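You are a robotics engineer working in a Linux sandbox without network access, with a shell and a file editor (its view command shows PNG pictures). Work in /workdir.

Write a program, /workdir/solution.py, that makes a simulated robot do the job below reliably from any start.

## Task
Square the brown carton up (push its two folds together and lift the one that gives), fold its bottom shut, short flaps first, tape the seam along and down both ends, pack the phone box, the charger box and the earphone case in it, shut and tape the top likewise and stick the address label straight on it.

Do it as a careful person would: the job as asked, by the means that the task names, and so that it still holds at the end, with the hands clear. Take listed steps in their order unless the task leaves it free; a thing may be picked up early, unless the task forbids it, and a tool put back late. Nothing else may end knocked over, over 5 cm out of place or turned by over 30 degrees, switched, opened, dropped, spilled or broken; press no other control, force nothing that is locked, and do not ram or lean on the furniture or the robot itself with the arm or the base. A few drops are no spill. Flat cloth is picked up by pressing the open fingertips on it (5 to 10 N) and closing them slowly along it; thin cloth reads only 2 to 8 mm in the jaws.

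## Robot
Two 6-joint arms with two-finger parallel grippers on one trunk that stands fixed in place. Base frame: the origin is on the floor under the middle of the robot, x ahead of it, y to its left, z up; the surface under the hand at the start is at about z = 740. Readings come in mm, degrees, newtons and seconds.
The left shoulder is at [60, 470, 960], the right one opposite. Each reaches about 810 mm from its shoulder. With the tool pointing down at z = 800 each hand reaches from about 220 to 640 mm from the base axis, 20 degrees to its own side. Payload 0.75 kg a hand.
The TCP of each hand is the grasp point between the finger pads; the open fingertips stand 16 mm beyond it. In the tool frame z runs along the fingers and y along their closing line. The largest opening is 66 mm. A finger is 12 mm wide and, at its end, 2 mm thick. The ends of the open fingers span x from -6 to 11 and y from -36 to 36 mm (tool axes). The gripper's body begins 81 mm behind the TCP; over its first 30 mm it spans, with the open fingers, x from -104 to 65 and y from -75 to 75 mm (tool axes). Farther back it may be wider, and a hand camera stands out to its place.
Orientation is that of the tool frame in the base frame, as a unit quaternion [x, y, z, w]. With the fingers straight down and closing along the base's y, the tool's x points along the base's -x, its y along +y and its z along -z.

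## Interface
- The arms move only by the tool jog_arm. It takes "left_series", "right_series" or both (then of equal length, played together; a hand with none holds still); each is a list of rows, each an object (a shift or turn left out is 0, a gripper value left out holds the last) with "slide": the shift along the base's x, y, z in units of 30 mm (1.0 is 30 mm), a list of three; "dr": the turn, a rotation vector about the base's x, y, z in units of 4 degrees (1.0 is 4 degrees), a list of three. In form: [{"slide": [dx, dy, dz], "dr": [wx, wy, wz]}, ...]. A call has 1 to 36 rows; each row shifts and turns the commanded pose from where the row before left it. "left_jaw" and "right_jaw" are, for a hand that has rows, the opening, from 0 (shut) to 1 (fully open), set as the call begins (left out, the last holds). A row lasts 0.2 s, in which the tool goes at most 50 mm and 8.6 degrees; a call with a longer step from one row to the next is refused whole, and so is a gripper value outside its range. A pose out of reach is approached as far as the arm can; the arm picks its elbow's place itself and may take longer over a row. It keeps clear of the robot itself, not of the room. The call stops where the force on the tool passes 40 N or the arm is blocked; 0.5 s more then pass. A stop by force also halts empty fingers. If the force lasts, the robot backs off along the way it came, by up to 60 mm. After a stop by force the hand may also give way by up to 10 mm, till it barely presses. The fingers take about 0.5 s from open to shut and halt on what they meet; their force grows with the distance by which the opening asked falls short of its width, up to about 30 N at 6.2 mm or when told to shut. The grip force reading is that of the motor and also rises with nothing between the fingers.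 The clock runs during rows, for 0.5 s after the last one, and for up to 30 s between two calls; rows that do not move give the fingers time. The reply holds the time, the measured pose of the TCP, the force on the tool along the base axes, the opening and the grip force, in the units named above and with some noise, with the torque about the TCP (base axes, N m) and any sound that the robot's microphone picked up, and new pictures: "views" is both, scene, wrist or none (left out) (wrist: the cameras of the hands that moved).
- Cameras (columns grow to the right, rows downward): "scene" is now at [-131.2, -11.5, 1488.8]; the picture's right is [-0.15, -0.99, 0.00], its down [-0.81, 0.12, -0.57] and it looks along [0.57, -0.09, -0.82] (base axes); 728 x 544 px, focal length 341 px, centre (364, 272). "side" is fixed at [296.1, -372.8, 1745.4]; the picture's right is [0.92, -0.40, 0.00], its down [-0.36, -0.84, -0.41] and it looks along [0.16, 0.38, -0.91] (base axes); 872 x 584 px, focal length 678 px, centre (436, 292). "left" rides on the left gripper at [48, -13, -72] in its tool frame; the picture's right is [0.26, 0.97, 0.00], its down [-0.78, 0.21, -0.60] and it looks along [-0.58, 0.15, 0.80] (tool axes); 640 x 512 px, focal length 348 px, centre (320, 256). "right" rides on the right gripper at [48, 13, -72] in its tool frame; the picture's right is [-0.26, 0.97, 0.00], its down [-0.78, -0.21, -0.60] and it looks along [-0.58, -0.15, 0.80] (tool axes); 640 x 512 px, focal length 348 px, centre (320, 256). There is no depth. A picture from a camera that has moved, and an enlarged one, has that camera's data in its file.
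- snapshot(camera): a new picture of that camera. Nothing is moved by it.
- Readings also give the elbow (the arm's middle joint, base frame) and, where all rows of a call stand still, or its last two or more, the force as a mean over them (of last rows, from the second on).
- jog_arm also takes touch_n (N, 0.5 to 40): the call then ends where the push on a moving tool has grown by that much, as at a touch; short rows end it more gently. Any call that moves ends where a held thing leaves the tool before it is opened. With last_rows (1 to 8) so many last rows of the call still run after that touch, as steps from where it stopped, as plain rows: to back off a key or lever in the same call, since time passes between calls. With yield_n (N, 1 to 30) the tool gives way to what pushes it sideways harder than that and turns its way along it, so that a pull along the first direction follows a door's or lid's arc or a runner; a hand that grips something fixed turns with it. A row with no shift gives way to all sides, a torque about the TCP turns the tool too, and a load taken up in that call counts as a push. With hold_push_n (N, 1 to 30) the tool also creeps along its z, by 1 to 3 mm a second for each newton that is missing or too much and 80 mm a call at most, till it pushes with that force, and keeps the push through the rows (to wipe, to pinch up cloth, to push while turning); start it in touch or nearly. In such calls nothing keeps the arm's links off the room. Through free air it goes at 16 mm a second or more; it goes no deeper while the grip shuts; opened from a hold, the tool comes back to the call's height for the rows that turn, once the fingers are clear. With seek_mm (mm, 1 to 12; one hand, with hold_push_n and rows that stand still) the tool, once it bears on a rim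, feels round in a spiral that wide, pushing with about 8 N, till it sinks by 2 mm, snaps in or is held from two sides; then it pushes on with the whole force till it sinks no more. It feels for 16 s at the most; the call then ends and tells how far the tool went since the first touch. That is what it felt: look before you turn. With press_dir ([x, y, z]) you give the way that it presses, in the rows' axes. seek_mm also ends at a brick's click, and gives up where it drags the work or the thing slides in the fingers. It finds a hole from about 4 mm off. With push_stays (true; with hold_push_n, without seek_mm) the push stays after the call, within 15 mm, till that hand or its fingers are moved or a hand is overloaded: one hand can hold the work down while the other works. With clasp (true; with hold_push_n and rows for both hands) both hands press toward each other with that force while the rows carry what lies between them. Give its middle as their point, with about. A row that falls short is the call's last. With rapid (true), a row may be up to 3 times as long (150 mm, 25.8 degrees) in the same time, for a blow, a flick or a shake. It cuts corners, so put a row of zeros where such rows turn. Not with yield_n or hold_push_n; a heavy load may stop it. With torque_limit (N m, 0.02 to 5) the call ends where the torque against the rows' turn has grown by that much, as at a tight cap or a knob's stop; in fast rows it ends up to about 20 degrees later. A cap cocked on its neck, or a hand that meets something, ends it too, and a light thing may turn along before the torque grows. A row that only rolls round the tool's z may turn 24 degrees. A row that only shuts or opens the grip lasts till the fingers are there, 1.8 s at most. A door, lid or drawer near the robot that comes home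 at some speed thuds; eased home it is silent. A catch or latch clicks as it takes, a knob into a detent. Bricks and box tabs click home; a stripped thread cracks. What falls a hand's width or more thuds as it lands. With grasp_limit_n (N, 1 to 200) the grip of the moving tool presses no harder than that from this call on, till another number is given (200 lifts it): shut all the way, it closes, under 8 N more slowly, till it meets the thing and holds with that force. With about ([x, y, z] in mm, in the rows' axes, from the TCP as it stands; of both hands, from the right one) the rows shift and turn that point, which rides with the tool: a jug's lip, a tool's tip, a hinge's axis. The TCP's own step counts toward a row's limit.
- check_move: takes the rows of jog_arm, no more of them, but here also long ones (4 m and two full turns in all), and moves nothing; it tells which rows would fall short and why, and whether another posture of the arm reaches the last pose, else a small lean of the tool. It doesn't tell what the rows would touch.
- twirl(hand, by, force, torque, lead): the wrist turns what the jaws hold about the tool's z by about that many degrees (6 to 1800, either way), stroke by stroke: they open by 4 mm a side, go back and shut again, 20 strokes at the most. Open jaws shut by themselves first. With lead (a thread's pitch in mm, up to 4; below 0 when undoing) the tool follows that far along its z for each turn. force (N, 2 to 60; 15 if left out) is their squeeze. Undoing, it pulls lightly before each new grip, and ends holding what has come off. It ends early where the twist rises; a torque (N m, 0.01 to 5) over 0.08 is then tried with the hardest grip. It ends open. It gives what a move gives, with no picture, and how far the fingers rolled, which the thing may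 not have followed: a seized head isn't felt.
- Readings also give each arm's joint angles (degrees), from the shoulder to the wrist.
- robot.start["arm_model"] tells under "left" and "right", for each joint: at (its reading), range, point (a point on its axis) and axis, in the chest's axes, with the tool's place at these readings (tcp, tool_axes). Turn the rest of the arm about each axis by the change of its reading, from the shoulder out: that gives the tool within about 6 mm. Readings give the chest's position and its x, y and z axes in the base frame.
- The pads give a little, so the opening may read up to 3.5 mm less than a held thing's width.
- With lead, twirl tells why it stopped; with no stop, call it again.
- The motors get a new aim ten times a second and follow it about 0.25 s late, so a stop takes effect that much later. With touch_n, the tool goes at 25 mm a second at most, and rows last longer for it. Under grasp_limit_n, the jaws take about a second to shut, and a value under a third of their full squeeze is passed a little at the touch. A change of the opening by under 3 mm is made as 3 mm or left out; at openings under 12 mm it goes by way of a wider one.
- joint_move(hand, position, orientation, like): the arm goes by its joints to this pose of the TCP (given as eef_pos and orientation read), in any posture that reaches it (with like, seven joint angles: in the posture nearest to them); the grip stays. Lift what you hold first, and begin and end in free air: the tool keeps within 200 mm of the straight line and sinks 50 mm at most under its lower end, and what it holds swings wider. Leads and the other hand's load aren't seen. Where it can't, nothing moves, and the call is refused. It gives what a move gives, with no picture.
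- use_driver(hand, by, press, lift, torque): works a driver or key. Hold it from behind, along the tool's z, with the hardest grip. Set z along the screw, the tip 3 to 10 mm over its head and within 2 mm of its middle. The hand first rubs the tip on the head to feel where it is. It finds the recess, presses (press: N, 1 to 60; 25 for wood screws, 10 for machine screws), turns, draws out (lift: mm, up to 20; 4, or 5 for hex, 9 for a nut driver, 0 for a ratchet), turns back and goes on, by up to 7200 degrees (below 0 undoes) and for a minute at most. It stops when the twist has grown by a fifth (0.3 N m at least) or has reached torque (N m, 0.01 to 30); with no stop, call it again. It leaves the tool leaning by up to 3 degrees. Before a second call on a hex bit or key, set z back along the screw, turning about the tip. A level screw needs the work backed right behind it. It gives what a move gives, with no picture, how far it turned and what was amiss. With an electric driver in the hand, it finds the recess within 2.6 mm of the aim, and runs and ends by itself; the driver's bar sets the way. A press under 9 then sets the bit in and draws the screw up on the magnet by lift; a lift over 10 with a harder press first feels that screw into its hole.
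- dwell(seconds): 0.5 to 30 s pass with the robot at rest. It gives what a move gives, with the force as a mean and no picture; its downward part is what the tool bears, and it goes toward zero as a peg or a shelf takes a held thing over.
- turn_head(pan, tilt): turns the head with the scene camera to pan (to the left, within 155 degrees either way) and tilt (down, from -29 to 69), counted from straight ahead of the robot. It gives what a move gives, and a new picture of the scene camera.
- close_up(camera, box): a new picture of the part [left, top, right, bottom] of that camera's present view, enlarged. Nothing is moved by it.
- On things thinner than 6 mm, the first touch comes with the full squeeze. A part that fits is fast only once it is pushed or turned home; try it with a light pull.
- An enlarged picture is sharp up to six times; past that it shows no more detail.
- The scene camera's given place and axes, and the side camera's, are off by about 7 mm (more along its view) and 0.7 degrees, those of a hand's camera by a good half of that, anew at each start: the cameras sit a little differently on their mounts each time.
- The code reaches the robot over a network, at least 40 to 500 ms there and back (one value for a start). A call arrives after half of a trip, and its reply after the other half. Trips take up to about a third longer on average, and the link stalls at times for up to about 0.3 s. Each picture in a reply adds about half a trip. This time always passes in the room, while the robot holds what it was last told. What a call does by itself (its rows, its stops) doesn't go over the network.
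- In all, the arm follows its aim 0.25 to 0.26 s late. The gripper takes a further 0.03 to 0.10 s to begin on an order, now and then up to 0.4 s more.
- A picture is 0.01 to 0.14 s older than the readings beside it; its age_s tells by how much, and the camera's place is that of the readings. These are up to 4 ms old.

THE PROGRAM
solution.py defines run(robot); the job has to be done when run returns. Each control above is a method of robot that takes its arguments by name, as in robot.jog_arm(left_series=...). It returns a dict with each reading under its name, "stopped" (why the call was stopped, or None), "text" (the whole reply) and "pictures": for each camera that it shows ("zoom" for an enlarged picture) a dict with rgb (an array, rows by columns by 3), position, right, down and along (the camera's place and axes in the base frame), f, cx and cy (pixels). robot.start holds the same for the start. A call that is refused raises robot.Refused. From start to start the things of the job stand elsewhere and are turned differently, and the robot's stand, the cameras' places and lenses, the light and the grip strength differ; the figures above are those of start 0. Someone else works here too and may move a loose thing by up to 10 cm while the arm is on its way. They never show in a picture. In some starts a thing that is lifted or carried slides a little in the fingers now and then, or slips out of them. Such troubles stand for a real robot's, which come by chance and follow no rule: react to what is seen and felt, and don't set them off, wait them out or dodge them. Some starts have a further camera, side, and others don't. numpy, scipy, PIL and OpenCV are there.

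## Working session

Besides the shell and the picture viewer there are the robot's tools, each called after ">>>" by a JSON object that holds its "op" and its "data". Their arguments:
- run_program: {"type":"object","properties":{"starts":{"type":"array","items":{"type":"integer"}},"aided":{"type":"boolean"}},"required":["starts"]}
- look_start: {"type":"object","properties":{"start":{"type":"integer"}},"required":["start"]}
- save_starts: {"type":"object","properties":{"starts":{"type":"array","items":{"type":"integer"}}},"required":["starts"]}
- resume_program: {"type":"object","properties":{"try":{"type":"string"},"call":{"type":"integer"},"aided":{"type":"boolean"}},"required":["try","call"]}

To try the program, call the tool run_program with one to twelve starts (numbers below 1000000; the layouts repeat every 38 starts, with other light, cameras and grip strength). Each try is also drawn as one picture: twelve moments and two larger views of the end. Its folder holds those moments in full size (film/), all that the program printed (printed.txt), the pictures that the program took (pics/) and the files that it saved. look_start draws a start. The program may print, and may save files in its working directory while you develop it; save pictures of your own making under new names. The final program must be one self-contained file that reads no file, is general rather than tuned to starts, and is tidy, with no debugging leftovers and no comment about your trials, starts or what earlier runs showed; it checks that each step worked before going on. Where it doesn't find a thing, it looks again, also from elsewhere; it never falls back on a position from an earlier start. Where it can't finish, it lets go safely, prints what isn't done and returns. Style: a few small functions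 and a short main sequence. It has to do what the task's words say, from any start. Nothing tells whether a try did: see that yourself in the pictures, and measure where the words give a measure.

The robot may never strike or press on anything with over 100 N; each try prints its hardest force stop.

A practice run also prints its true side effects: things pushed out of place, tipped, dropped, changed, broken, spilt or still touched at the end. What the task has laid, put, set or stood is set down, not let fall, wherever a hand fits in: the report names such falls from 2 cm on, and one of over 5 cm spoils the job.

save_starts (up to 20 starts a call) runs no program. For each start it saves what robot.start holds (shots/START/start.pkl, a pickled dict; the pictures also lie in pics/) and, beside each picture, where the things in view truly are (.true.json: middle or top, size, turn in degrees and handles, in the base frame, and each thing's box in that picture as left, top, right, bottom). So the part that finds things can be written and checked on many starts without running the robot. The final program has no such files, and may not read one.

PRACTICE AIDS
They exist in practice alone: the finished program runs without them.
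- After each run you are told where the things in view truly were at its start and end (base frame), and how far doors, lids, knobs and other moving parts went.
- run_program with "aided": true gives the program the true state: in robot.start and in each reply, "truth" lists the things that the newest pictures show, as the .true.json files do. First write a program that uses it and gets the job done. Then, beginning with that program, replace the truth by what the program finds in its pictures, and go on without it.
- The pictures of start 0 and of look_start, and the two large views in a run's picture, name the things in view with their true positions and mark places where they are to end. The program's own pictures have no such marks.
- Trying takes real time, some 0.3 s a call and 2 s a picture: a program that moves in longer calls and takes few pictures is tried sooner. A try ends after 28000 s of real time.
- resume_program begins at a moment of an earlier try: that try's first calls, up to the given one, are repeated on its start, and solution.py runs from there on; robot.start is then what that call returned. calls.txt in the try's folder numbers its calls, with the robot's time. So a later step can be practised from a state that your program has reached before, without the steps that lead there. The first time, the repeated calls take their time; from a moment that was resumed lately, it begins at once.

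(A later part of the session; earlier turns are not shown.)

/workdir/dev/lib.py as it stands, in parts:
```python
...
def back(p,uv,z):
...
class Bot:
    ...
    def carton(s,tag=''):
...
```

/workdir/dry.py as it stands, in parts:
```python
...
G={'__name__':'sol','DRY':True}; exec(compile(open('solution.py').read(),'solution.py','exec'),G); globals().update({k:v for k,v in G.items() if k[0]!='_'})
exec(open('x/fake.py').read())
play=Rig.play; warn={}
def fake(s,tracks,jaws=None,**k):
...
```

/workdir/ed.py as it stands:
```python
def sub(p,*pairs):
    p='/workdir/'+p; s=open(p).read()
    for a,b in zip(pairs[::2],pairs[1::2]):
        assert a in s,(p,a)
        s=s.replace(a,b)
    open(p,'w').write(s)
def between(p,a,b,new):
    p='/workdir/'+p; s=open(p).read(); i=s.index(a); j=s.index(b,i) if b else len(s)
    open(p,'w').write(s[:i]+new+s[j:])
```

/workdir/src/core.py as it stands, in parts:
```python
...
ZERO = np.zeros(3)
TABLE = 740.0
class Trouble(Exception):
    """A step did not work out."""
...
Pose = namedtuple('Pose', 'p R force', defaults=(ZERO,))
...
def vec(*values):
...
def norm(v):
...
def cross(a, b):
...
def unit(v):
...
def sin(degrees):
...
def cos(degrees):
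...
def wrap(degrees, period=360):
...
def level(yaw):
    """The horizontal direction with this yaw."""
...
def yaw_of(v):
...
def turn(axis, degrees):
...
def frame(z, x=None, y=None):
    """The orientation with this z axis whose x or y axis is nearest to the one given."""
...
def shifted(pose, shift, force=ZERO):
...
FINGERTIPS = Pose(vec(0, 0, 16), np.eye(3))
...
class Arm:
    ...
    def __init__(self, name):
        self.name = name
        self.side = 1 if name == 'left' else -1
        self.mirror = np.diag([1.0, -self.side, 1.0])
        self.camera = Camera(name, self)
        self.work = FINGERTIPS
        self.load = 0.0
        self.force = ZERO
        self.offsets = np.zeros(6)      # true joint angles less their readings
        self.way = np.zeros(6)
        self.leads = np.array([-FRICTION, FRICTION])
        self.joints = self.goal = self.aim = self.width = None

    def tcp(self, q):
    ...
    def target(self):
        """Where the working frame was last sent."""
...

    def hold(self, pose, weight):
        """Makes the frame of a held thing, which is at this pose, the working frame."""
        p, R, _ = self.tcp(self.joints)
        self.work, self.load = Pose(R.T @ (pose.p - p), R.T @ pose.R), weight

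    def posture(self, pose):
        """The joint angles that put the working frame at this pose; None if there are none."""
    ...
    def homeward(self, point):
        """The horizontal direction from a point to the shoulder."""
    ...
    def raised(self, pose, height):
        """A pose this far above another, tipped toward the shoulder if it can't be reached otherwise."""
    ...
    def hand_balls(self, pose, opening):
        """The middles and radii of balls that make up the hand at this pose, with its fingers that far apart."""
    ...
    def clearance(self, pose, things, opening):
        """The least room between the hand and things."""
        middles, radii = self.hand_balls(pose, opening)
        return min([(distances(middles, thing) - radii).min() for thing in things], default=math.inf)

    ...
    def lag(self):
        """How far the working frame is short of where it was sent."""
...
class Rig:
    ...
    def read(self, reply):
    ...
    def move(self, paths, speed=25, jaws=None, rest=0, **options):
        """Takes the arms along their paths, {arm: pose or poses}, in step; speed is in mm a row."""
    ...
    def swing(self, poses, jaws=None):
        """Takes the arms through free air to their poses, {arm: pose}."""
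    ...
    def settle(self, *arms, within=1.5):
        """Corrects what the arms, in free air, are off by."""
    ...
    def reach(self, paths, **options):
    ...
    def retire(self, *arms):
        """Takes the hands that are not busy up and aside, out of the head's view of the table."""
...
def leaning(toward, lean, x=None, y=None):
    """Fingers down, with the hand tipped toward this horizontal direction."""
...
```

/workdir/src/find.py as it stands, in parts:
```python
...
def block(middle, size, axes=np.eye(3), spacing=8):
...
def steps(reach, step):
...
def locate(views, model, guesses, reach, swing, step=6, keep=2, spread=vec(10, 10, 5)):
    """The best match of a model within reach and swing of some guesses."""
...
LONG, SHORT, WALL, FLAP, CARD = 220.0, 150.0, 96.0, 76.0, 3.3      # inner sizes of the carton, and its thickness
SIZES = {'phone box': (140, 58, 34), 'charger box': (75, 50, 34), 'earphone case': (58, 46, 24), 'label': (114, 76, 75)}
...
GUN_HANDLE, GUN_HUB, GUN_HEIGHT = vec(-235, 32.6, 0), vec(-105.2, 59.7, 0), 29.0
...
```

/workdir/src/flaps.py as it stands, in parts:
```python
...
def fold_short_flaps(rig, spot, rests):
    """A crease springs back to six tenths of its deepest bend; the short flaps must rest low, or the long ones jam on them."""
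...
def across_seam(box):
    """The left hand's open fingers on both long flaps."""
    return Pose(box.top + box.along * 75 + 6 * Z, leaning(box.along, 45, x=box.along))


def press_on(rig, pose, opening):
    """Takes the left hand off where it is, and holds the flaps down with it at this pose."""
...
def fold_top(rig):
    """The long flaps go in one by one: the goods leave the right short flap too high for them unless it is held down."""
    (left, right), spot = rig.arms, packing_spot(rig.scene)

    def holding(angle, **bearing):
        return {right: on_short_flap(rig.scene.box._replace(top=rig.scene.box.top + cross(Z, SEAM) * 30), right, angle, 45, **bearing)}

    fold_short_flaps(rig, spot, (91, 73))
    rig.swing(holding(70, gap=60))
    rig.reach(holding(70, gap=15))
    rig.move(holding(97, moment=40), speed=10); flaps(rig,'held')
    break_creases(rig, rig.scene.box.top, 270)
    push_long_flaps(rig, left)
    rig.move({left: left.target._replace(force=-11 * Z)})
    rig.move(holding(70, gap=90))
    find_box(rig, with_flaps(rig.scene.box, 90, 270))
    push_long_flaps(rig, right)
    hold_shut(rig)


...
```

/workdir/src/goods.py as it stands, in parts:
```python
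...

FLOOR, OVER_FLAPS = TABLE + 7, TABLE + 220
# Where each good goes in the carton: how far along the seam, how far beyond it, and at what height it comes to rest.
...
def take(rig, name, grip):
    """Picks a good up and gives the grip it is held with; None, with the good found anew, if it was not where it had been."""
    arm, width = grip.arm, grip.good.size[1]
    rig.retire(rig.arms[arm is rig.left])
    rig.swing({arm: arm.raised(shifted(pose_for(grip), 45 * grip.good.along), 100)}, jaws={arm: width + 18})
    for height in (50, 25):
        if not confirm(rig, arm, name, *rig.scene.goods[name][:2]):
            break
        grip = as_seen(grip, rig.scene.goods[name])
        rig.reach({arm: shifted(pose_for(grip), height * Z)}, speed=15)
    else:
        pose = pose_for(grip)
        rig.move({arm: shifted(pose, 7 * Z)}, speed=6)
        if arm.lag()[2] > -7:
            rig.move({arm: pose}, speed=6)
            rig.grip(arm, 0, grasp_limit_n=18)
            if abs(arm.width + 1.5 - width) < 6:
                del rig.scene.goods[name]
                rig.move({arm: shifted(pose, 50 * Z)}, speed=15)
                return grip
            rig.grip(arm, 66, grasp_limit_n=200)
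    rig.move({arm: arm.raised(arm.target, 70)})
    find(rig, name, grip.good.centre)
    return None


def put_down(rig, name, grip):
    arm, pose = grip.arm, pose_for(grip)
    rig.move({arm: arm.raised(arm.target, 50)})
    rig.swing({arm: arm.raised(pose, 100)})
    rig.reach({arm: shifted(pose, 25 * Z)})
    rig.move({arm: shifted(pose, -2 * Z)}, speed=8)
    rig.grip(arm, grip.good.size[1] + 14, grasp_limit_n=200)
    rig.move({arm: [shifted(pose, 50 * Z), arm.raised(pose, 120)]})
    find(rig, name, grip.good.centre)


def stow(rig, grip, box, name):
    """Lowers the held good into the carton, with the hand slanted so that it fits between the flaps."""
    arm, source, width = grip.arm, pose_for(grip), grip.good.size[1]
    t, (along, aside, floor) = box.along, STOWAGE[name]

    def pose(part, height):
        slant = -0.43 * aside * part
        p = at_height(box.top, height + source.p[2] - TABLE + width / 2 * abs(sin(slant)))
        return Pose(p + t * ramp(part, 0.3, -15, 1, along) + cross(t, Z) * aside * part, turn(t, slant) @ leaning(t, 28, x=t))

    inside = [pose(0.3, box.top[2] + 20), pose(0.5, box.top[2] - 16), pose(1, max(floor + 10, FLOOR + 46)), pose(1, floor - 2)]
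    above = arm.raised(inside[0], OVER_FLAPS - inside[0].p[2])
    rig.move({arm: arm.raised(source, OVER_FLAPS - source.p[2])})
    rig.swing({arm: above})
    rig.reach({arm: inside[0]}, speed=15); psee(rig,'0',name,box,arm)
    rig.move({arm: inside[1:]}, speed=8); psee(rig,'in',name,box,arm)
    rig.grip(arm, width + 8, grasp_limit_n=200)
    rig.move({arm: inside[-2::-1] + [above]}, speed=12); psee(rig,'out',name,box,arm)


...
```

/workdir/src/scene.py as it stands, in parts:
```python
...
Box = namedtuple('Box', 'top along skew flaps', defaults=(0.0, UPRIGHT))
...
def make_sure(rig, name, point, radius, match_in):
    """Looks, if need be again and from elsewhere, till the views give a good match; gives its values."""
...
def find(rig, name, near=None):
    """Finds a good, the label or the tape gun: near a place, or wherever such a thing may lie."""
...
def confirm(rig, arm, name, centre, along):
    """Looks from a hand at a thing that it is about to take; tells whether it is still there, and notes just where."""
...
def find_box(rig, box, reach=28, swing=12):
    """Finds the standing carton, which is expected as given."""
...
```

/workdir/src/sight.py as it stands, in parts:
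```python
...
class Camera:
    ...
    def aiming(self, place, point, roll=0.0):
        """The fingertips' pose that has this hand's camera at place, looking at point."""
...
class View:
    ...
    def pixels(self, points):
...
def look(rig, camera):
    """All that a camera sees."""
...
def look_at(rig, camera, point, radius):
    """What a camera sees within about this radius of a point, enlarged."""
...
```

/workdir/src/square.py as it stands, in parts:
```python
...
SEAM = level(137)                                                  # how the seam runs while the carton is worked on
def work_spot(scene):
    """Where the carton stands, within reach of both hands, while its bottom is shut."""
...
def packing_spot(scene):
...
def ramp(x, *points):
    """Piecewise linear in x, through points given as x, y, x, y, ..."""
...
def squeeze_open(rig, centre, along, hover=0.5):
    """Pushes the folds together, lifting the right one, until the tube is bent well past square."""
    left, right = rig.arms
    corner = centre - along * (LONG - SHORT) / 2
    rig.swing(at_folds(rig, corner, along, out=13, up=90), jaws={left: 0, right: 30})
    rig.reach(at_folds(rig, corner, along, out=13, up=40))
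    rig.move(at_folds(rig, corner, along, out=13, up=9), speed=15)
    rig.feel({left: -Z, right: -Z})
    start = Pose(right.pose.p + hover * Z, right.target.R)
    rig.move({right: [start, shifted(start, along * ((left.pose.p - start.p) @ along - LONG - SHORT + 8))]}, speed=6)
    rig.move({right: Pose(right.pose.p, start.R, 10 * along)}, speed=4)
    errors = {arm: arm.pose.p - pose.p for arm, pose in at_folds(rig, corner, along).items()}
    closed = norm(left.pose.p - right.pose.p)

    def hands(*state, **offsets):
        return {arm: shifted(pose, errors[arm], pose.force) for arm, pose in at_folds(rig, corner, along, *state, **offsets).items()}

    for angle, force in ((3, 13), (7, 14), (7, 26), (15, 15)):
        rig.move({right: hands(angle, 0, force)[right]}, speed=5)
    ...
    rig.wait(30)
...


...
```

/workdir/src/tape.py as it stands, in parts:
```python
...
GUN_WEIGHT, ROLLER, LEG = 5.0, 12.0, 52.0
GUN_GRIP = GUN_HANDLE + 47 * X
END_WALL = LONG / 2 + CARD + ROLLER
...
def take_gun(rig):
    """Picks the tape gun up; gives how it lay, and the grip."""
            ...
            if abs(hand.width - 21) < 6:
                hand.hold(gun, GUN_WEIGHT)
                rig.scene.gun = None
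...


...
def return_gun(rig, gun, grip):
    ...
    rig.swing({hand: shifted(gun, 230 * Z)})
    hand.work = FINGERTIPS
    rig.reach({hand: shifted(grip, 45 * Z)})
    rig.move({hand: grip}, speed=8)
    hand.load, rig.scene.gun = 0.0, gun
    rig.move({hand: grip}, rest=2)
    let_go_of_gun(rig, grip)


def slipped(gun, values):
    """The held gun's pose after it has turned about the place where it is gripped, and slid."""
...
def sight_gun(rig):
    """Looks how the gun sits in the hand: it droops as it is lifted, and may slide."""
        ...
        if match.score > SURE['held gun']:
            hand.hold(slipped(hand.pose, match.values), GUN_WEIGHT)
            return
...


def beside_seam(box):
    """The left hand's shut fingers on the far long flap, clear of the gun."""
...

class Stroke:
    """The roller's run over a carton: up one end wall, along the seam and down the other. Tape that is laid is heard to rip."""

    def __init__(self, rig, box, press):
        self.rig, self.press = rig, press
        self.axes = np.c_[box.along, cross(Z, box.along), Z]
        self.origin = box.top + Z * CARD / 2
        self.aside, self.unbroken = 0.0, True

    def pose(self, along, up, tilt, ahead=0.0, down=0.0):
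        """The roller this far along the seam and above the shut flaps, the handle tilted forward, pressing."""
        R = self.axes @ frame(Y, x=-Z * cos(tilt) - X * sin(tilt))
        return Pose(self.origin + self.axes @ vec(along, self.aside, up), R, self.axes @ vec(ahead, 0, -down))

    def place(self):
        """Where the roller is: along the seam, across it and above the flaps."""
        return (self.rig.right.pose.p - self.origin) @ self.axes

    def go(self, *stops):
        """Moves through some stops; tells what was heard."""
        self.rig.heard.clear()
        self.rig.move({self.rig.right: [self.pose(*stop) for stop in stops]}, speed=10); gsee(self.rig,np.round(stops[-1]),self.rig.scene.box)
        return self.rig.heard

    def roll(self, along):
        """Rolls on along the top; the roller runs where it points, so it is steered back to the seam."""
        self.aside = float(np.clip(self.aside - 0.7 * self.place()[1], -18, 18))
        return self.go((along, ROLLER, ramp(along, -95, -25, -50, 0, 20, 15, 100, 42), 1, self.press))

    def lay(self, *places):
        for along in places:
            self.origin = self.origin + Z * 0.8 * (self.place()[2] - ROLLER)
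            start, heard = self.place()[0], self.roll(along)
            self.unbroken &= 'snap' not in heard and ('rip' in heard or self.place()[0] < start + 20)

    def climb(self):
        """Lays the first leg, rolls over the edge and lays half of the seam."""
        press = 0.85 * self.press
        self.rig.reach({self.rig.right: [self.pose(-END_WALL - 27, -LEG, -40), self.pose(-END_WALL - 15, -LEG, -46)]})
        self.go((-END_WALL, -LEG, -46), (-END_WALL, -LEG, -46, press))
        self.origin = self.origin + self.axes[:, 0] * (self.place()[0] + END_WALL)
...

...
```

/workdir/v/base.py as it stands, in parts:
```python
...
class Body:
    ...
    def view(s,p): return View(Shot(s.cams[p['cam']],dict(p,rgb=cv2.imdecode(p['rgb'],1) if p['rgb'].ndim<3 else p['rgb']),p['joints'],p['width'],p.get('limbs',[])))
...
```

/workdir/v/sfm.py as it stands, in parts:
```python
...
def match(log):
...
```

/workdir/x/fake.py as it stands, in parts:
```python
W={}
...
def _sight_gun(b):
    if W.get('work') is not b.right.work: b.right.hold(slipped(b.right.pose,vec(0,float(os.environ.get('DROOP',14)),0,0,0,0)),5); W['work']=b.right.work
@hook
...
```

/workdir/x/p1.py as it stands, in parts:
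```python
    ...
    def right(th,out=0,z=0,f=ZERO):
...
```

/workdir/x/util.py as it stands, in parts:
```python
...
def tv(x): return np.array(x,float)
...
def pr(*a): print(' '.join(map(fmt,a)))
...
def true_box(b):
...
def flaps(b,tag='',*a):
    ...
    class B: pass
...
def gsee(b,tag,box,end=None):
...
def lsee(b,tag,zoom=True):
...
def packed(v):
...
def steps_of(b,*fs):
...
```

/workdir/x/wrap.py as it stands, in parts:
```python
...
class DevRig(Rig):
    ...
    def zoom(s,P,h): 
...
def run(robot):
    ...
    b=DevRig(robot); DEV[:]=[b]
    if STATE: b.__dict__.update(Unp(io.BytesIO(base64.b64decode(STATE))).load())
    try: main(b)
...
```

View /workdir/runs/118_start0/film.png

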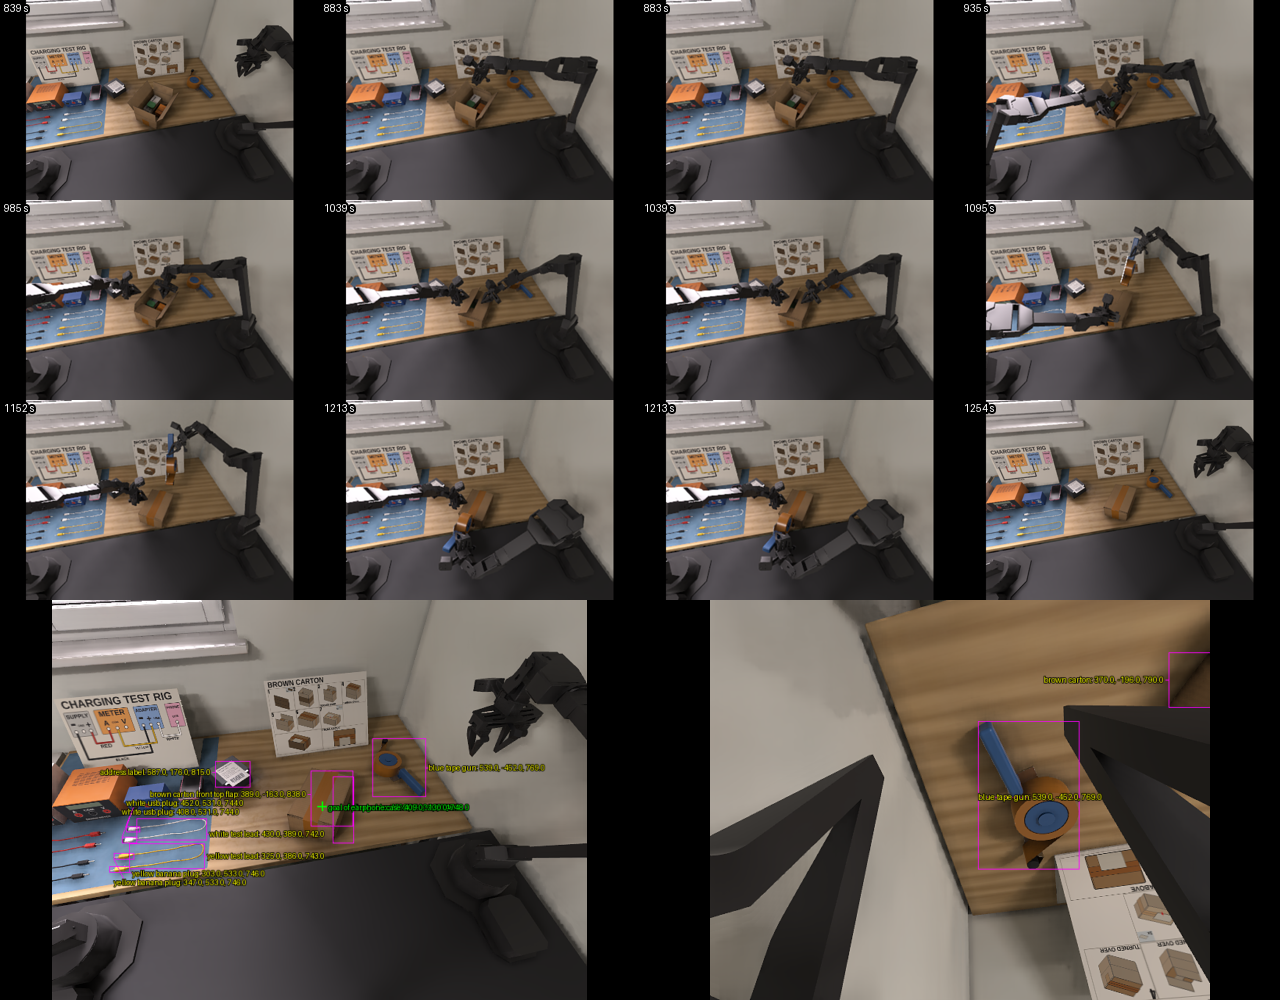

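```bash
cd /workdir && python3 - <<'EOF'
from ed import *
sub('src/core.py','''        self.work = FINGERTIPS
        self.load = 0.0
        self.force = ZERO
''','''        self.work, self.load, self.cargo = FINGERTIPS, 0.0, []
        self.force = ZERO
''','''    def hold(self, pose, weight):
        """Makes the frame of a held thing, which is at this pose, the working frame."""
        p, R, _ = self.tcp(self.joints)
        self.work, self.load = Pose(R.T @ (pose.p - p), R.T @ pose.R), weight
''','''    def hold(self, pose, weight, cargo):
        """Makes the frame of a held thing, which is at this pose, the working frame; cargo is its balls in that frame."""
        p, R, _ = self.tcp(self.joints)
        self.work, self.load, self.cargo = Pose(R.T @ (pose.p - p), R.T @ pose.R), weight, cargo

    def release(self):
        self.work, self.load, self.cargo = FINGERTIPS, 0.0, []
''','''        """The least room between the hand and things."""
        middles, radii = self.hand_balls(pose, opening)
''','''        """The least room between things and the hand with what it holds."""
        middles, radii = self.hand_balls(pose, opening)
        for middle, radius in self.cargo:
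            middles, radii = np.vstack([middles, pose.p + pose.R @ middle]), np.r_[radii, radius]
''')
sub('src/goods.py','''                del rig.scene.goods[name]
''','''                del rig.scene.goods[name]
                arm.hold(arm.pose, GOOD_WEIGHT, [(pose.R.T @ grip.good.along * way * grip.good.size[0] / 3, 25) for way in (-1, 1)])
''','''    rig.grip(arm, grip.good.size[1] + 14, grasp_limit_n=200)
''','''    arm.release()
    rig.grip(arm, grip.good.size[1] + 14, grasp_limit_n=200)
''','''    rig.grip(arm, width + 8, grasp_limit_n=200)
''','''    arm.release()
    rig.grip(arm, width + 8, grasp_limit_n=200)
''','FLOOR, OVER_FLAPS = TABLE + 7, TABLE + 220','FLOOR, OVER_FLAPS, GOOD_WEIGHT = TABLE + 7, TABLE + 220, 1.0')
sub('src/tape.py','GUN_GRIP = GUN_HANDLE + 47 * X','GUN_GRIP = GUN_HANDLE + 30 * X\nGUN_BALLS = [(vec(-8, 8, 0), 32), (GUN_HUB, 60)]',
'hand.hold(gun, GUN_WEIGHT)','hand.hold(gun, GUN_WEIGHT, GUN_BALLS)',
'hand.hold(slipped(hand.pose, match.values), GUN_WEIGHT)','hand.hold(slipped(hand.pose, match.values), GUN_WEIGHT, GUN_BALLS)',
'''    hand.work = FINGERTIPS
    rig.reach({hand: shifted(grip, 45 * Z)})
    rig.move({hand: grip}, speed=8)
    hand.load, rig.scene.gun = 0.0, gun
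''','''    hand.work = FINGERTIPS
    rig.reach({hand: shifted(grip, 80 * Z)})
    rig.move({hand: grip}, speed=8)
    hand.release()
    rig.scene.gun = gun
''')
between('src/tape.py','class Stroke:','','''class Stroke:
    """The roller's run over a carton: up one end wall, along the seam and down the other."""

    def __init__(self, rig, box, press):
        self.rig, self.press, self.aside = rig, press, 0.0
        self.axes = np.c_[box.along, cross(Z, box.along), Z]
        self.origin = box.top + Z * CARD / 2

    def pose(self, along, up, tilt, ahead=0.0, down=0.0):
        """The roller this far along the seam and above the shut flaps, the handle tilted forward, pressing."""
        R = self.axes @ frame(Y, x=-Z * cos(tilt) - X * sin(tilt))
        return Pose(self.origin + self.axes @ vec(along, self.aside, up), R, self.axes @ vec(ahead, 0, -down))

    def place(self):
        """Where the roller is: along the seam, across it and above the flaps."""
        return (self.rig.right.pose.p - self.origin) @ self.axes

    def go(self, *stops):
        """Moves through some stops; tells what was heard."""
        self.rig.heard.clear()
        self.rig.move({self.rig.right: [self.pose(*stop) for stop in stops]}, speed=10); gsee(self.rig,np.round(stops[-1]),self.rig.scene.box)
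        return self.rig.heard

    def roll(self, along):
        """Rolls on along the top; the roller runs where it points, so it is steered back to the seam."""
        self.aside = float(np.clip(self.aside - 0.7 * self.place()[1], -18, 18))
        self.go((along, ROLLER, ramp(along, -95, -25, -50, 0, 20, 15, 100, 42), 1, self.press))

    def lay(self, *places):
        for along in places:
            self.origin = self.origin + Z * 0.8 * (self.place()[2] - ROLLER)
            self.roll(along)

    def climb(self):
        """Lays the first leg, rolls over the edge and lays half of the seam."""
        press = 0.85 * self.press
        self.rig.reach({self.rig.right: [self.pose(-END_WALL - 27, -LEG, -40), self.pose(-END_WALL - 15, -LEG, -46)]})
        self.go((-END_WALL, -LEG, -46), (-END_WALL, -LEG, -46, press))
        self.origin = self.origin + self.axes[:, 0] * (self.place()[0] + END_WALL)
        self.go((-END_WALL, -25, -44, press), (-END_WALL, -8, -35, press))
        wall = self.place()[0]
        for up in range(-2, 26, 3):
            self.go((-END_WALL, up, -35, ramp(up, -2, press, 4, 5)))
            if self.place()[0] > wall + 9:
                break
        self.lay(*(along for along in (-95, -70, -45, -20, 5) if along > self.place()[0]))

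    def finish(self):
        """Rolls on till the roller drops over the far edge, lays the second leg and cuts the tape."""
        press = 0.85 * self.press
        self.lay(30, 55, 80, 95)
        for along in range(101, 170, 6):
            self.roll(along)
            if self.place()[2] < ROLLER - 7:
                break
        self.aside = 0.0
        self.go((END_WALL + 10, -4, 50, 1, 1), (END_WALL + 10, -16, 58))
        self.rig.settle(self.rig.right)
        self.go((END_WALL, -18, 58), (END_WALL, -18, 58, -press, 1))
        wall = self.place()[0]
        self.go((wall, -LEG, 58, -press))
        for tilt in range(48, 30, -4):
            if 'snap' in self.go((wall, -LEG, tilt, -press)):
                break
        self.go((wall + 10, -LEG, tilt), (wall + 30, -LEG, 42), (wall + 28, 0, 42), (wall + 12, 45, 25))


def tape_seam(rig, press):
    """Tapes the seam that the left hand holds shut, and lays the gun back."""
    (left, right), box = rig.arms, rig.scene.box
    stroke = Stroke(rig, box, press)
    gun, grip = take_gun(rig)
    rig.swing({right: stroke.pose(-150, 45, -20)})
    sight_gun(rig)
    rig.move({right: stroke.pose(-152, 30, -32)})
    sight_gun(rig)
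    stroke.climb()
    press_on(rig, beside_seam(box), 0)
    stroke.finish()
    rig.move({left: shifted(left.target, 80 * Z)})
    rig.retire(left)
    return_gun(rig, gun, grip)


def shows_tape(view, points, across):
    """Whether all the points are more orange than the card to both sides of them."""
    rows = np.array([[point + across * aside for aside in (-50, -38, -12, 12, 38, 50)] for point in points])
    shade = cv2.GaussianBlur(np.log(view.rgb + np.float32(12)) @ np.float32((1, 0, -1)), (0, 0), 1.5)
    shades = cv2.remap(shade, np.float32(view.pixels(rows)), None, cv2.INTER_LINEAR)
    contrast = shades[:, 2:4].min(1) - np.median(shades[:, [0, 1, 4, 5]], axis=1); pr('   tape',contrast*100)
    return contrast.min() > 0.2


def is_taped(rig):
    """Looks whether the flaps stay shut, with tape along the seam and down both ends."""
    box = find_box(rig, rig.scene.box)
    across = cross(Z, box.along)
    if min(box.flaps[1::2]) < 80:
        return False
    seen = [shows_tape(look_at(rig, rig.head, box.top, 150), [box.top + box.along * x for x in steps(102, 13)], across)]
    for arm in rig.arms:
        end = box.top + box.along * arm.side * (LONG / 2 + CARD)
        rig.swing({arm: arm.camera.aiming(end + unit(box.along * arm.side + arm.homeward(end)) * 170 + 110 * Z, end - 25 * Z)}, jaws={arm: 66})
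        seen.append(shows_tape(look(rig, arm.camera), [end - Z * depth for depth in (12, 22, 32)], across))
        rig.retire(arm)
    return all(seen)


def seal(rig, fold):
    """Shuts the upper flaps by means of fold, and tapes them."""
    for press in (9, 11, 12):
        if min(rig.scene.box.flaps[1::2]) < 80:
            fold(rig)
        else:
            press_on(rig, across_seam(rig.scene.box), 66)
        tape_seam(rig, press)
        if is_taped(rig):
            return
    raise Trouble('the tape does not stick')
''')
sub('src/flaps.py',"(left, right), spot = rig.arms, packing_spot(rig.scene)\n\n    def holding","left, right = rig.arms\n\n    def holding","    fold_short_flaps(rig, spot, (91, 73))","    fold_short_flaps(rig, work_spot(rig.scene), (91, 73))")
sub('x/fake.py',",5); W['work']",",5,GUN_BALLS); W['work']","'DROOP',14","'DROOP',23")
open('x/fake.py','a').write('''@stub
def _shows_tape(*a): return True
@stub
def _label_on(b,box): return True
''')
EOF
cat > src/label.py <<'EOF'
# ---------------------------------------------------------------- label

PINCHED = SIZES['label'][0] / 2 - 14        # how far from its middle the fingertips take the label
# The left hand on the label's free end: which way up it is, how far it is swung round in the label's plane, and its slope.
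Pinch = namedtuple('Pinch', 'roll swing slope')


def on_label(pinch, point, along, slope):
    """The fingertips at a point of the label, whose end they hold bent up by slope."""
    across = cross(Z, along)
    return Pose(point, turn(across, slope) @ turn(Z, pinch.swing) @ frame(along, x=across * pinch.roll))


def peeling(pinch, label):
    """The left hand's poses before the label's free end, round it, and having drawn the label off."""
    at = on_label(pinch, label.centre + Z * label.size[2] - label.along * PINCHED, label.along, pinch.slope)
    return shifted(at, -26 * label.along), at, shifted(at, -30 * label.along + 40 * Z), shifted(at, -35 * label.along + 120 * Z)


def label_place(box):
    return box.top + Z * CARD / 2 + cross(Z, box.along) * 28


def laying(pinch, box, height=0.0, back=0.0):
    slope = math.degrees(math.asin(min(0.7, 0.42 / cos(pinch.swing))))
    return on_label(pinch, label_place(box) + box.along * (PINCHED + back) + Z * height, -box.along, slope)


def choose_pinch(rig):
    """The flattest way to take the label that keeps the hand off the carton and serves to lay it, too."""
    hand, scene = rig.left, rig.scene
    options = map(Pinch._make, product((1, -1), range(-60, 31, 10), range(20, 61, 5)))
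    for pinch in sorted(options, key=lambda pinch: pinch.slope + 0.4 * abs(pinch.swing)):
        poses = peeling(pinch, scene.label)
        if (all(map(hand.reaches, (*poses, laying(pinch, scene.box), laying(pinch, scene.box, 100, 60))))
                and min(hand.clearance(pose, [scene.carton], 36) for pose in poses) > 12):
            return pinch
    raise Trouble('the label is out of reach')


def take_label(rig):
    hand = rig.left
    for _ in range(4):
        label, pinch = rig.scene.label, choose_pinch(rig); print(pinch)
        rig.swing({hand: hand.raised(peeling(pinch, label)[0], 80)}, jaws={hand: 50})
        if confirm(rig, hand, 'label', label.centre, label.along):
            before, at, *off = peeling(pinch, rig.scene.label)
            rig.reach({hand: before}, jaws={hand: 36})
            rig.reach({hand: at}, speed=10); lsee(rig,'at')
            rig.grip(hand, 0)
            rig.move({hand: off[0]}, speed=6); lsee(rig,'pull')
            rig.move({hand: off[1]}, speed=10); lsee(rig,'off')
            return pinch
        find(rig, 'label', label.centre)
    raise Trouble('the label cannot be picked up')


def dab(rig, box, places):
    """Presses the label on with the right hand's fingertips, at these places along it."""
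    def pose(along, height=0.0, force=0.0):
        return Pose(label_place(box) + box.along * along + Z * (height + 2), leaning(-box.along, 25, x=-box.along), -force * Z)

    for along in places:
        if norm(rig.right.target.p - pose(along).p) > 60:
            rig.swing({rig.right: pose(along, 60)}, jaws={rig.right: 36})
        rig.reach({rig.right: pose(along, 12)}, speed=15)
        rig.move({rig.right: [pose(along, 0, 2), pose(along, 0, 7), pose(along, 0, 7), pose(along), pose(along, 12)]}, speed=8)


def lay_label(rig, pinch):
    """Lets the label's hanging end down on the carton, and presses it on from there."""
    left, box = rig.left, rig.scene.box
    rig.swing({left: laying(pinch, box, 110)})
    rig.reach({left: laying(pinch, box, 75)}); lsee(rig,'over'); look(rig,left.camera); rig.zoom(box.top,160)
    rig.move({left: [laying(pinch, box, *stop) for stop in ((50, 10), (30, 4), (10, 1))]}, speed=8); lsee(rig,'10'); look(rig,left.camera)
    dab(rig, box, (-49, -35, -21, -7)); lsee(rig,'dabbed')
    rig.move({left: laying(pinch, box, 16, 1)}, jaws={left: 14}, rest=3)
    rig.move({left: laying(pinch, box, 18, 45)}, speed=6); lsee(rig,'out')
    rig.move({left: laying(pinch, box, 100, 60)})
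    dab(rig, box, (7, 21, 35, 49)); lsee(rig,'done')


def label_on(rig, box):
    """Looks whether the label lies straight on the carton."""
    def model(values, eye):
        return block(vec(*values[:2], box.top[2] + CARD / 2), (*SIZES['label'][:2], 0), turn(Z, values[2]), 5)

    guess = vec(*label_place(box)[:2], yaw_of(box.along))
    values = make_sure(rig, 'label', box.top, 160, lambda views: locate(views, model, [guess], (30, 30), 25, 4)); pr('label',values-guess)
    return abs(wrap(values[2] - guess[2])) < 6


def stick_label(rig):
    find(rig, 'label', rig.scene.label.centre)
    lay_label(rig, take_label(rig))
    if not label_on(rig, find_box(rig, rig.scene.box)):
        raise Trouble('the label is not straight')
EOF
python3 - <<'EOF'
from ed import *
between('x/util.py','def lsee(','def packed(','''def lsee(b,tag):
    if 'DRY' in globals() or not b.T: return
    t=b.T['address label']; L=b.left; c,a,w=true_box(b); B=np.c_[a,w,Z]
    pr(' ',b.n,tag,B.T@(tv(t['centre'])-c+TABLE*Z),'yaw',wrap(t['yaw']+90-yaw_of(a),180),'tilt',t['tilt'],t['foot_top_z'],'lag',L.lag(),L.width,*b.dev.pop('news',[]))
''')
EOF
cat > x/m1.py <<'EOF'
def seal_bottom(b): seal(b,fold_bottom)
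def seal_top(b): seal(b,fold_top)
def main(b): steps_of(b,calibrate,survey,clear_the_way,line_flat_up,clear_the_way,square_up,seal_bottom,turn_over,spread_long_flaps,pack,seal_top,stick_label)
EOF
./mk.py x/m1.py && ./dry.py 19 0 8 35
```

```text
Pinch(roll=-1, swing=0, slope=20)
dry 25 ok 370 (r <lambda> 35/92/65) (r spread_long_flaps 101/36/163)
Pinch(roll=1, swing=0, slope=20)
dry 19 ok 357 (l push_short_flaps 44/58/10) (r tape_seam 32/59/45) (r climb 38/83/50) (r <lambda> 33/93/71)
Pinch(roll=1, swing=0, slope=20)
dry 0 ok 370 (r <lambda> 30/96/72) (r spread_long_flaps 101/36/163)
Pinch(roll=-1, swing=-60, slope=45)
dry 8 ok 382 (r <lambda> 30/96/72) (r spread_long_flaps 101/36/163)
Pinch(roll=1, swing=-10, slope=20)
dry 35 ok 390 (r take_gun 107/29/166) (r spread_long_flaps 101/36/163)
```

```bash
cd /workdir && cat > tmp/t2.py <<'EOF'
exec(open('/workdir/v/base.py').read())
b=Body(); h=b.right
def setup(eff):
    gun=Pose(vec(500,-450,769),np.eye(3)); R=frame(X*sin(eff)-Z*cos(eff),y=-Y); p=gun.p+GUN_GRIP-3*Z
    h.work=Pose(R.T@(gun.p-p),R.T@gun.R)
for eff in (45,53):
  setup(eff)
  for x,z in((372,912),(372,838),(403,912),(403,838)):
    s=Stroke(b,Box(vec(x,-106,z),SEAM),9); out=[]
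    for st in[(-150,45,-20),(-150,30,-10),(-152,30,-32),(-152,-52,-40),(-125,-52,-46),(-125,10,-35),(0,12,10),(125,12,42),(125,-52,58),(125,-52,32),(155,-52,42),(153,0,42),(137,45,25),(137,45,42),(130,40,50),(100,45,35)]:
        q=h.posture(s.pose(*st)); out.append(-1 if q is None else q[2])
    pr(eff,x,z,out)
EOF
python3 tmp/t2.py
```

```text
45 372 912 [65 74 61 69 72 71 91 62 59 79 64 56 63 50 48 65]
45 372 838 [80 88 74 75 77 80 104 73 64 88 72 67 79 66 62 79]
45 403 912 [53 65 47 56 60 59 87 62 61 79 65 56 62 51 50 64]
45 403 838 [70 80 62 63 65 70 100 74 65 87 73 68 78 66 63 78]
53 372 912 [53 64 48 58 62 59 83 48 45 70 51 39 50 30 -1 52]
53 372 838 [70 80 64 65 67 71 96 63 51 80 61 56 69 53 49 69]
53 403 912 [36 52 -1 41 46 44 78 48 47 69 52 40 48 30 -1 51]
53 403 838 [59 71 49 51 53 59 92 63 53 79 62 56 67 54 50 68]
```

```bash
cd /workdir && python3 - <<'EOF'
from ed import *
sub('src/tape.py','self.go((wall + 10, -LEG, tilt), (wall + 30, -LEG, 42), (wall + 28, 0, 42), (wall + 12, 45, 25))','self.go((wall + 10, -LEG, tilt), (wall + 26, -LEG, 32), (wall + 24, 0, 30), (wall + 5, 38, 18))',
'stroke.pose(-150, 45, -20)','stroke.pose(-146, 32, -12)','stroke.pose(-152, 30, -32)','stroke.pose(-150, 15, -24)',
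'(-95, -70, -45, -20, 5)','(-95, -70, -45, -15)','self.lay(30, 55, 80, 95)','self.lay(15, 45, 72, 95)')
sub('src/flaps.py','box.along * 75 + 6 * Z','box.along * 58 + 6 * Z')
EOF
./mk.py x/m1.py && ./dry.py 19 0; cat > x/m2.py <<'EOF'
def main(b):
    tape_seam(b,9); print(is_taped(b)); steps_of(b,stick_label)
EOF
cat >> x/wrap.py <<'EOF'
EOF
sed -i 's/    if STATE: b.__dict__.update(Unp(io.BytesIO(base64.b64decode(STATE))).load())/    if STATE:\n        b.__dict__.update(Unp(io.BytesIO(base64.b64decode(STATE))).load())\n        for a in b.arms: a.__dict__.setdefault("cargo",[])/' x/wrap.py; ./mk.py 118:479 x/m2.py
```

```text
Pinch(roll=-1, swing=0, slope=20)
dry 25 ok 371 (r <lambda> 35/92/65) (r spread_long_flaps 101/36/163)
Pinch(roll=1, swing=0, slope=20)
dry 19 ok 357 (l push_short_flaps 44/58/10) (r <lambda> 33/93/71)
Pinch(roll=1, swing=0, slope=20)
dry 0 ok 371 (r <lambda> 29/96/72) (r spread_long_flaps 101/36/163)
True
Pinch(roll=1, swing=0, slope=20)
dry 25 ok 566
runs/118_start0 479
```

```bash
cd /workdir && python3 - <<'EOF'
from ed import *
sub('src/tape.py','''        self.go((END_WALL + 10, -4, 50, 1, 1), (END_WALL + 10, -16, 58))
        self.rig.settle(self.rig.right)
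        self.go((END_WALL, -18, 58), (END_WALL, -18, 58, -press, 1))
        wall = self.place()[0]
        self.go((wall, -LEG, 58, -press))
        for tilt in range(48, 30, -4):''','''        self.go((END_WALL + 5, -4, 48, 0, 1), (END_WALL + 3, -18, 53))
        self.go((END_WALL, -18, 53, -press, 1))
        wall = self.place()[0]
        self.go((wall, -LEG, 53, -press))
        for tilt in range(46, 28, -4):''')
EOF
./mk.py x/m1.py && ./dry.py 19 0;  ./mk.py 118:479 x/m2.py
```

```text
Pinch(roll=-1, swing=0, slope=20)
dry 25 ok 371 (r spread_long_flaps 101/36/163)
Pinch(roll=1, swing=0, slope=20)
dry 19 ok 357 (l push_short_flaps 44/58/10) (r <lambda> 43/92/67)
Pinch(roll=1, swing=0, slope=20)
dry 0 ok 371 (r <lambda> 41/95/67) (r spread_long_flaps 101/36/163)
True
Pinch(roll=1, swing=0, slope=20)
dry 25 ok 566
runs/118_start0 479
```

>>> {"op": "resume_program", "data": {"try": "118_start0", "call": 479, "aided": true}}

```text
start 0: the program ran to its end; ended at 1090 s after 17 calls; force stops 0; side effects: post carton back top is still touched; post carton front top is still touched; post gun is still touched; picture: runs/119_start0/film.png
truly, at the start (base frame, mm): phone box middle [328.0, 123.0, 757.0], turned -90.0 degrees; brown carton inside top [450.0, -99.0, 818.0], turned -128.0 degrees; charger box middle [413.0, 190.0, 757.0], turned -1.0 degrees; earphone case middle [442.0, 81.0, 752.0], turned -47.0 degrees; address label middle [587.0, 176.0, 815.0], turned -54.0 degrees; brown carton back bottom flap middle [323.0, -190.0, 751.0], turned to 0.0 degrees (shut 90.0, open 0.0); brown carton back wall middle [391.0, -243.0, 751.0], turned to 178.0 degrees (shut 90.0, open 0.0); brown carton front bottom flap middle [415.0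, -72.0, 742.0], turned to 0.0 degrees (shut 90.0, open 0.0); brown carton left bottom flap middle [440.0, -47.0, 748.0], turned to 0.0 degrees (shut 90.0, open 0.0); brown carton left wall middle [505.0, -98.0, 748.0], turned to 2.0 degrees (shut 90.0, open 0.0); brown carton back top flap middle [459.0, -296.0, 751.0], turned to 0.0 degrees (shut 90.0, open 0.0); brown carton front top flap middle [551.0, -178.0, 742.0], turned to 0.0 degrees (shut 90.0, open 0.0); brown carton left top flap middle [570.0, -148.0, 748.0], turned to 0.0 degrees (shut 90.0, open 0.0); yellow test lead middle [325.0, 386.0, 743.0]; label feeder middle [608.0, 192.0, 777.0], turned -54.0 degrees; white test lead middle [430.0, 389.0, 742.0]
truly, at the end (base frame, mm): brown carton middle [321.0, -158.0, 790.0], turned 148.0 degrees; phone box middle [409.0, -77.0, 764.0], turned -36.0 degrees; brown carton inside top [362.0, -93.0, 748.0], turned 148.0 degrees; charger box middle [355.0, -134.0, 763.0], turned 57.0 degrees; earphone case middle [382.0, -69.0, 792.0], turned -33.0 degrees; address label middle [587.0, 176.0, 815.0], turned -54.0 degrees; brown carton right top flap middle [297.0, -51.0, 831.0], turned to 95.2 degrees (shut 90.0, open 0.0); brown carton right wall middle [264.0, -32.0, 790.0], turned to 87.4 degrees (shut 90.0, open 0.0); brown carton back top flap middle [377.0, -57.0, 838.0], turned to 90.3 degrees (shut 90.0, open 0.0); blue tape gun middle [568.0, -226.0, 974.0], turned 144.0 degrees; brown carton front top flap middle [341.0, -126.0, 838.0], turned to 90.3 degrees (shut 90.0, open 0.0); brown carton right bottom flap middle [297.0, -51.0, 746.0], turned to 91.2 degrees (shut 90.0, open 0.0); brown carton back wall middle [397.0, -24.0, 790.0], turned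 to 92.6 degrees (shut 90.0, open 0.0); brown carton back bottom flap middle [377.0, -57.0, 742.0], turned to 90.0 degrees (shut 90.0, open 0.0); brown carton front bottom flap middle [341.0, -126.0, 742.0], turned to 90.0 degrees (shut 90.0, open 0.0); brown carton left top flap middle [421.0, -132.0, 834.0], turned to 90.1 degrees (shut 90.0, open 0.0)
truly, parts that move: brown carton back bottom flap turns from 90 (shut) to 0 (open) degrees: 0 at the start, 0 to 90.1 on the way, 90 at the end; brown carton back wall turns from 90 (shut) to 0 (open) degrees: 178 at the start, 92.6 to 178 on the way, 92.6 at the end; brown carton front bottom flap turns from 90 (shut) to 0 (open) degrees: 0 at the start, 0 to 90.1 on the way, 90 at the end; brown carton left bottom flap turns from 90 (shut) to 0 (open) degrees: 0 at the start, 0 to 89.8 on the way, 89.7 at the end; brown carton left wall turns from 90 (shut) to 0 (open) degrees: 2 at the start, 2 to 87.4 on the way, 87.4 at the end; brown carton back top flap turns from 90 (shut) to 0 (open) degrees: 0 at the start, -31.5 to 90.5 on the way, 90.3 at the end; brown carton front top flap turns from 90 (shut) to 0 (open) degrees: 0 at the start, -29.7 to 90.4 on the way, 90.3 at the end; brown carton left top flap turns from 90 (shut) to 0 (open) degrees: 0 at the start, 0 to 96.9 on the way, 90.1 at the end
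481 confirm tape r True [-18 -4 -2] 40
  488 gripped r [477 -499 752] lag [1 1 -1] [6 1 -1] 22
493 gun [0 36 1 5 1 0] 28 e [1 7 1]
496 gun [1 0 -1 0 -1 2] 32 e [1 0 3]
FAIL 496 Trouble('the right hand cannot reach [ 490. -186.  787.]') solve:197 < move:319 < reach:377 < climb:1695 < tape_seam:1734 < main:2012
  496 end l [307 -58 845] lag [-5 -2 -2] [-2 4 27] 66 r [482 -182 866] lag [1 -2 -9] [-16 -3 -8] 22
```

```bash
cd /workdir && ls runs/119_start0/pics runs/114_start0/pics runs/111_start0/pics | tr '\n' ' '; grep -n "gun \[\|gripped" runs/11[1-9]_start0/printed.txt | cut -c1-120
```

```text
runs/111_start0/pics: 251_zoom.json 251_zoom.png 253_right.json 253_right.png 270_zoom.json 270_zoom.png 271_left.json 271_left.png 277_zoom.json 277_zoom.png 278_left.json 278_left.png  runs/114_start0/pics: 252_zoom.json 252_zoom.png 254_right.json 254_right.png 269_zoom.json 269_zoom.png 270_left.json 270_left.png 271_zoom.json 271_zoom.png 272_left.json 272_left.png 273_zoom.json 273_zoom.png 274_left.json 274_left.png  runs/119_start0/pics: 540_zoom.json 540_zoom.png 542_right.json 542_right.png 553_zoom.json 553_zoom.png 554_left.json 554_left.png 556_zoom.json 556_zoom.png 557_left.json 557_left.png runs/111_start0/printed.txt:3:  220 gripped r [483 -500 752] lag [-1 3 1] [-3 2 2] 22
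runs/114_start0/printed.txt:3:  222 gripped r [475 -499 750] lag [3 1 1] [5 0 -1] 22
runs/114_start0/printed.txt:4:227 gun [1 4 3 24 1 -1] 5 e [-8 6 109]
runs/114_start0/printed.txt:5:229 gun [1 3 2 24 1 -1] 5 e [-7 3 107]
runs/114_start0/printed.txt:6:231 gun [0 4 -6 6 1 -1] 5 e [-28 -24 96]
runs/115_start0/printed.txt:3:  222 gripped r [488 -495 751] lag [2 0 0] [6 0 -1] 22
runs/115_start0/printed.txt:4:227 gun [0 29 0 7 0 1] 32 e [1 1 1]
runs/115_start0/printed.txt:5:230 gun [0 0 0 1 -1 2] 32 e [1 -3 -2]
runs/117_start0/printed.txt:21:  481 gripped r [494 -495 750] lag [0 0 1] [-5 0 4] 22
runs/117_start0/printed.txt:22:486 gun [0 27 -2 6 0 1] 30 e [-1 -4 3]
runs/117_start0/printed.txt:23:489 gun [0 0 0 1 -1 0] 25 e [0 -4 1]
runs/118_start0/printed.txt:19:  491 gripped r [496 -495 753] lag [-2 1 -2] [3 0 -1] 22
runs/118_start0/printed.txt:20:496 gun [0 30 -1 5 -1 1] 34 e [1 1 3]
runs/118_start0/printed.txt:21:499 gun [0 0 1 1 0 1] 29 e [0 0 1]
runs/118_start0/printed.txt:46:543 gun [-1 -11 -1 0 1 0] 27 e [1 3 1]
runs/118_start0/printed.txt:47:546 gun [0 0 0 1 0 0] 29 e [0 2 4]
runs/119_start0/printed.txt:2:  488 gripped r [477 -499 752] lag [1 1 -1] [6 1 -1] 22
runs/119_start0/printed.txt:3:493 gun [0 36 1 5 1 0] 28 e [1 7 1]
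runs/119_start0/printed.txt:4:496 gun [1 0 -1 0 -1 2] 32 e [1 0 3]
```

```bash
cd /workdir && python3 - <<'EOF'
from PIL import Image
fs=['runs/111_start0/pics/270_zoom.png','runs/114_start0/pics/269_zoom.png','runs/119_start0/pics/553_zoom.png']
W=Image.new('RGB',(560*3,418))
for i,f in enumerate(fs): W.paste(Image.open(f).point(lambda v:255*(v/255)**.6).resize((560,418)),(560*i,0))
W.save('/workdir/tmp/a.png')
EOF
```

```text
(no output)
```

View /workdir/tmp/a.png

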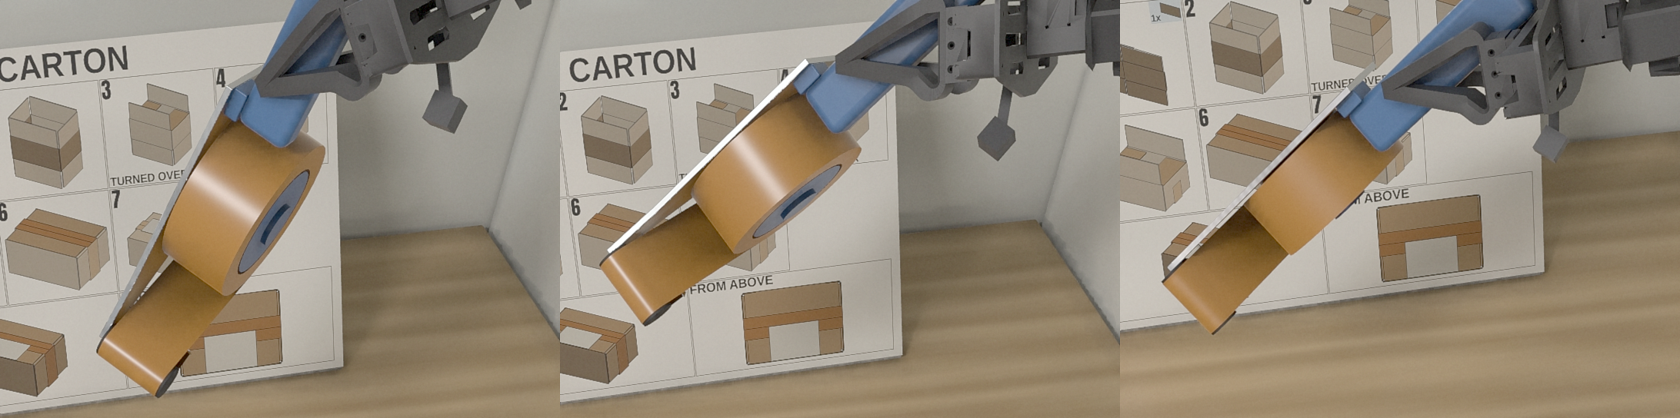

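```bash
cd /workdir && cat > tmp/t2.py <<'EOF'
exec(open('/workdir/v/base.py').read())
b=Body(); h=b.right; GUN_GRIP=GUN_HANDLE+50*X
def setup(eff):
    gun=Pose(vec(500,-450,769),np.eye(3)); R=frame(X*sin(eff)-Z*cos(eff),y=-Y); p=gun.p+GUN_GRIP-3*Z
    h.work=Pose(R.T@(gun.p-p),R.T@gun.R)
for eff in (15,22,30,38,45,53,60):
  setup(eff); row=[]
  for x,z,yaw in((372,912,137),(363,838,147),(403,912,137),(395,838,147)):
    s=Stroke(b,Box(vec(x,-106,z),level(yaw)),9); out=[]
    for st in[(-146,32,-12),(-150,15,-24),(-152,-52,-40),(-125,-52,-46),(-125,10,-35),(-70,12,-11),(-45,12,0),(0,12,10),(50,12,25),(125,12,42),(130,-18,53),(125,-52,53),(125,-52,32),(151,-52,32),(149,0,30),(130,38,18)]:
        q=h.posture(s.pose(*st)); out.append(vec(0,0,0,0,0,0) if q is None else q)
    out=np.array(out); row.append([out[:,2].min(),out[:,4].min(),abs(out[:,3]).max(),abs(out[:,5]).max()])
  pr(eff,*row)
EOF
python3 tmp/t2.py
```

```text
15 [97 9 120 117] [88 21 162 175] [93 6 142 132] [77 22 150 165]
22 [91 12 94 77] [82 9 154 167] [87 9 93 77] [71 11 133 147]
30 [83 22 82 66] [75 5 94 86] [80 21 82 63] [63 7 98 87]
38 [74 33 72 57] [67 17 82 71] [71 34 73 52] [52 18 84 70]
45 [64 44 66 50] [58 28 73 60] [62 44 67 45] [39 29 75 58]
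53 [51 56 61 43] [45 40 65 51] [49 57 61 38] [0 0 67 50]
60 [36 66 59 38] [0 0 59 46] [33 68 59 32] [0 0 60 45]
```

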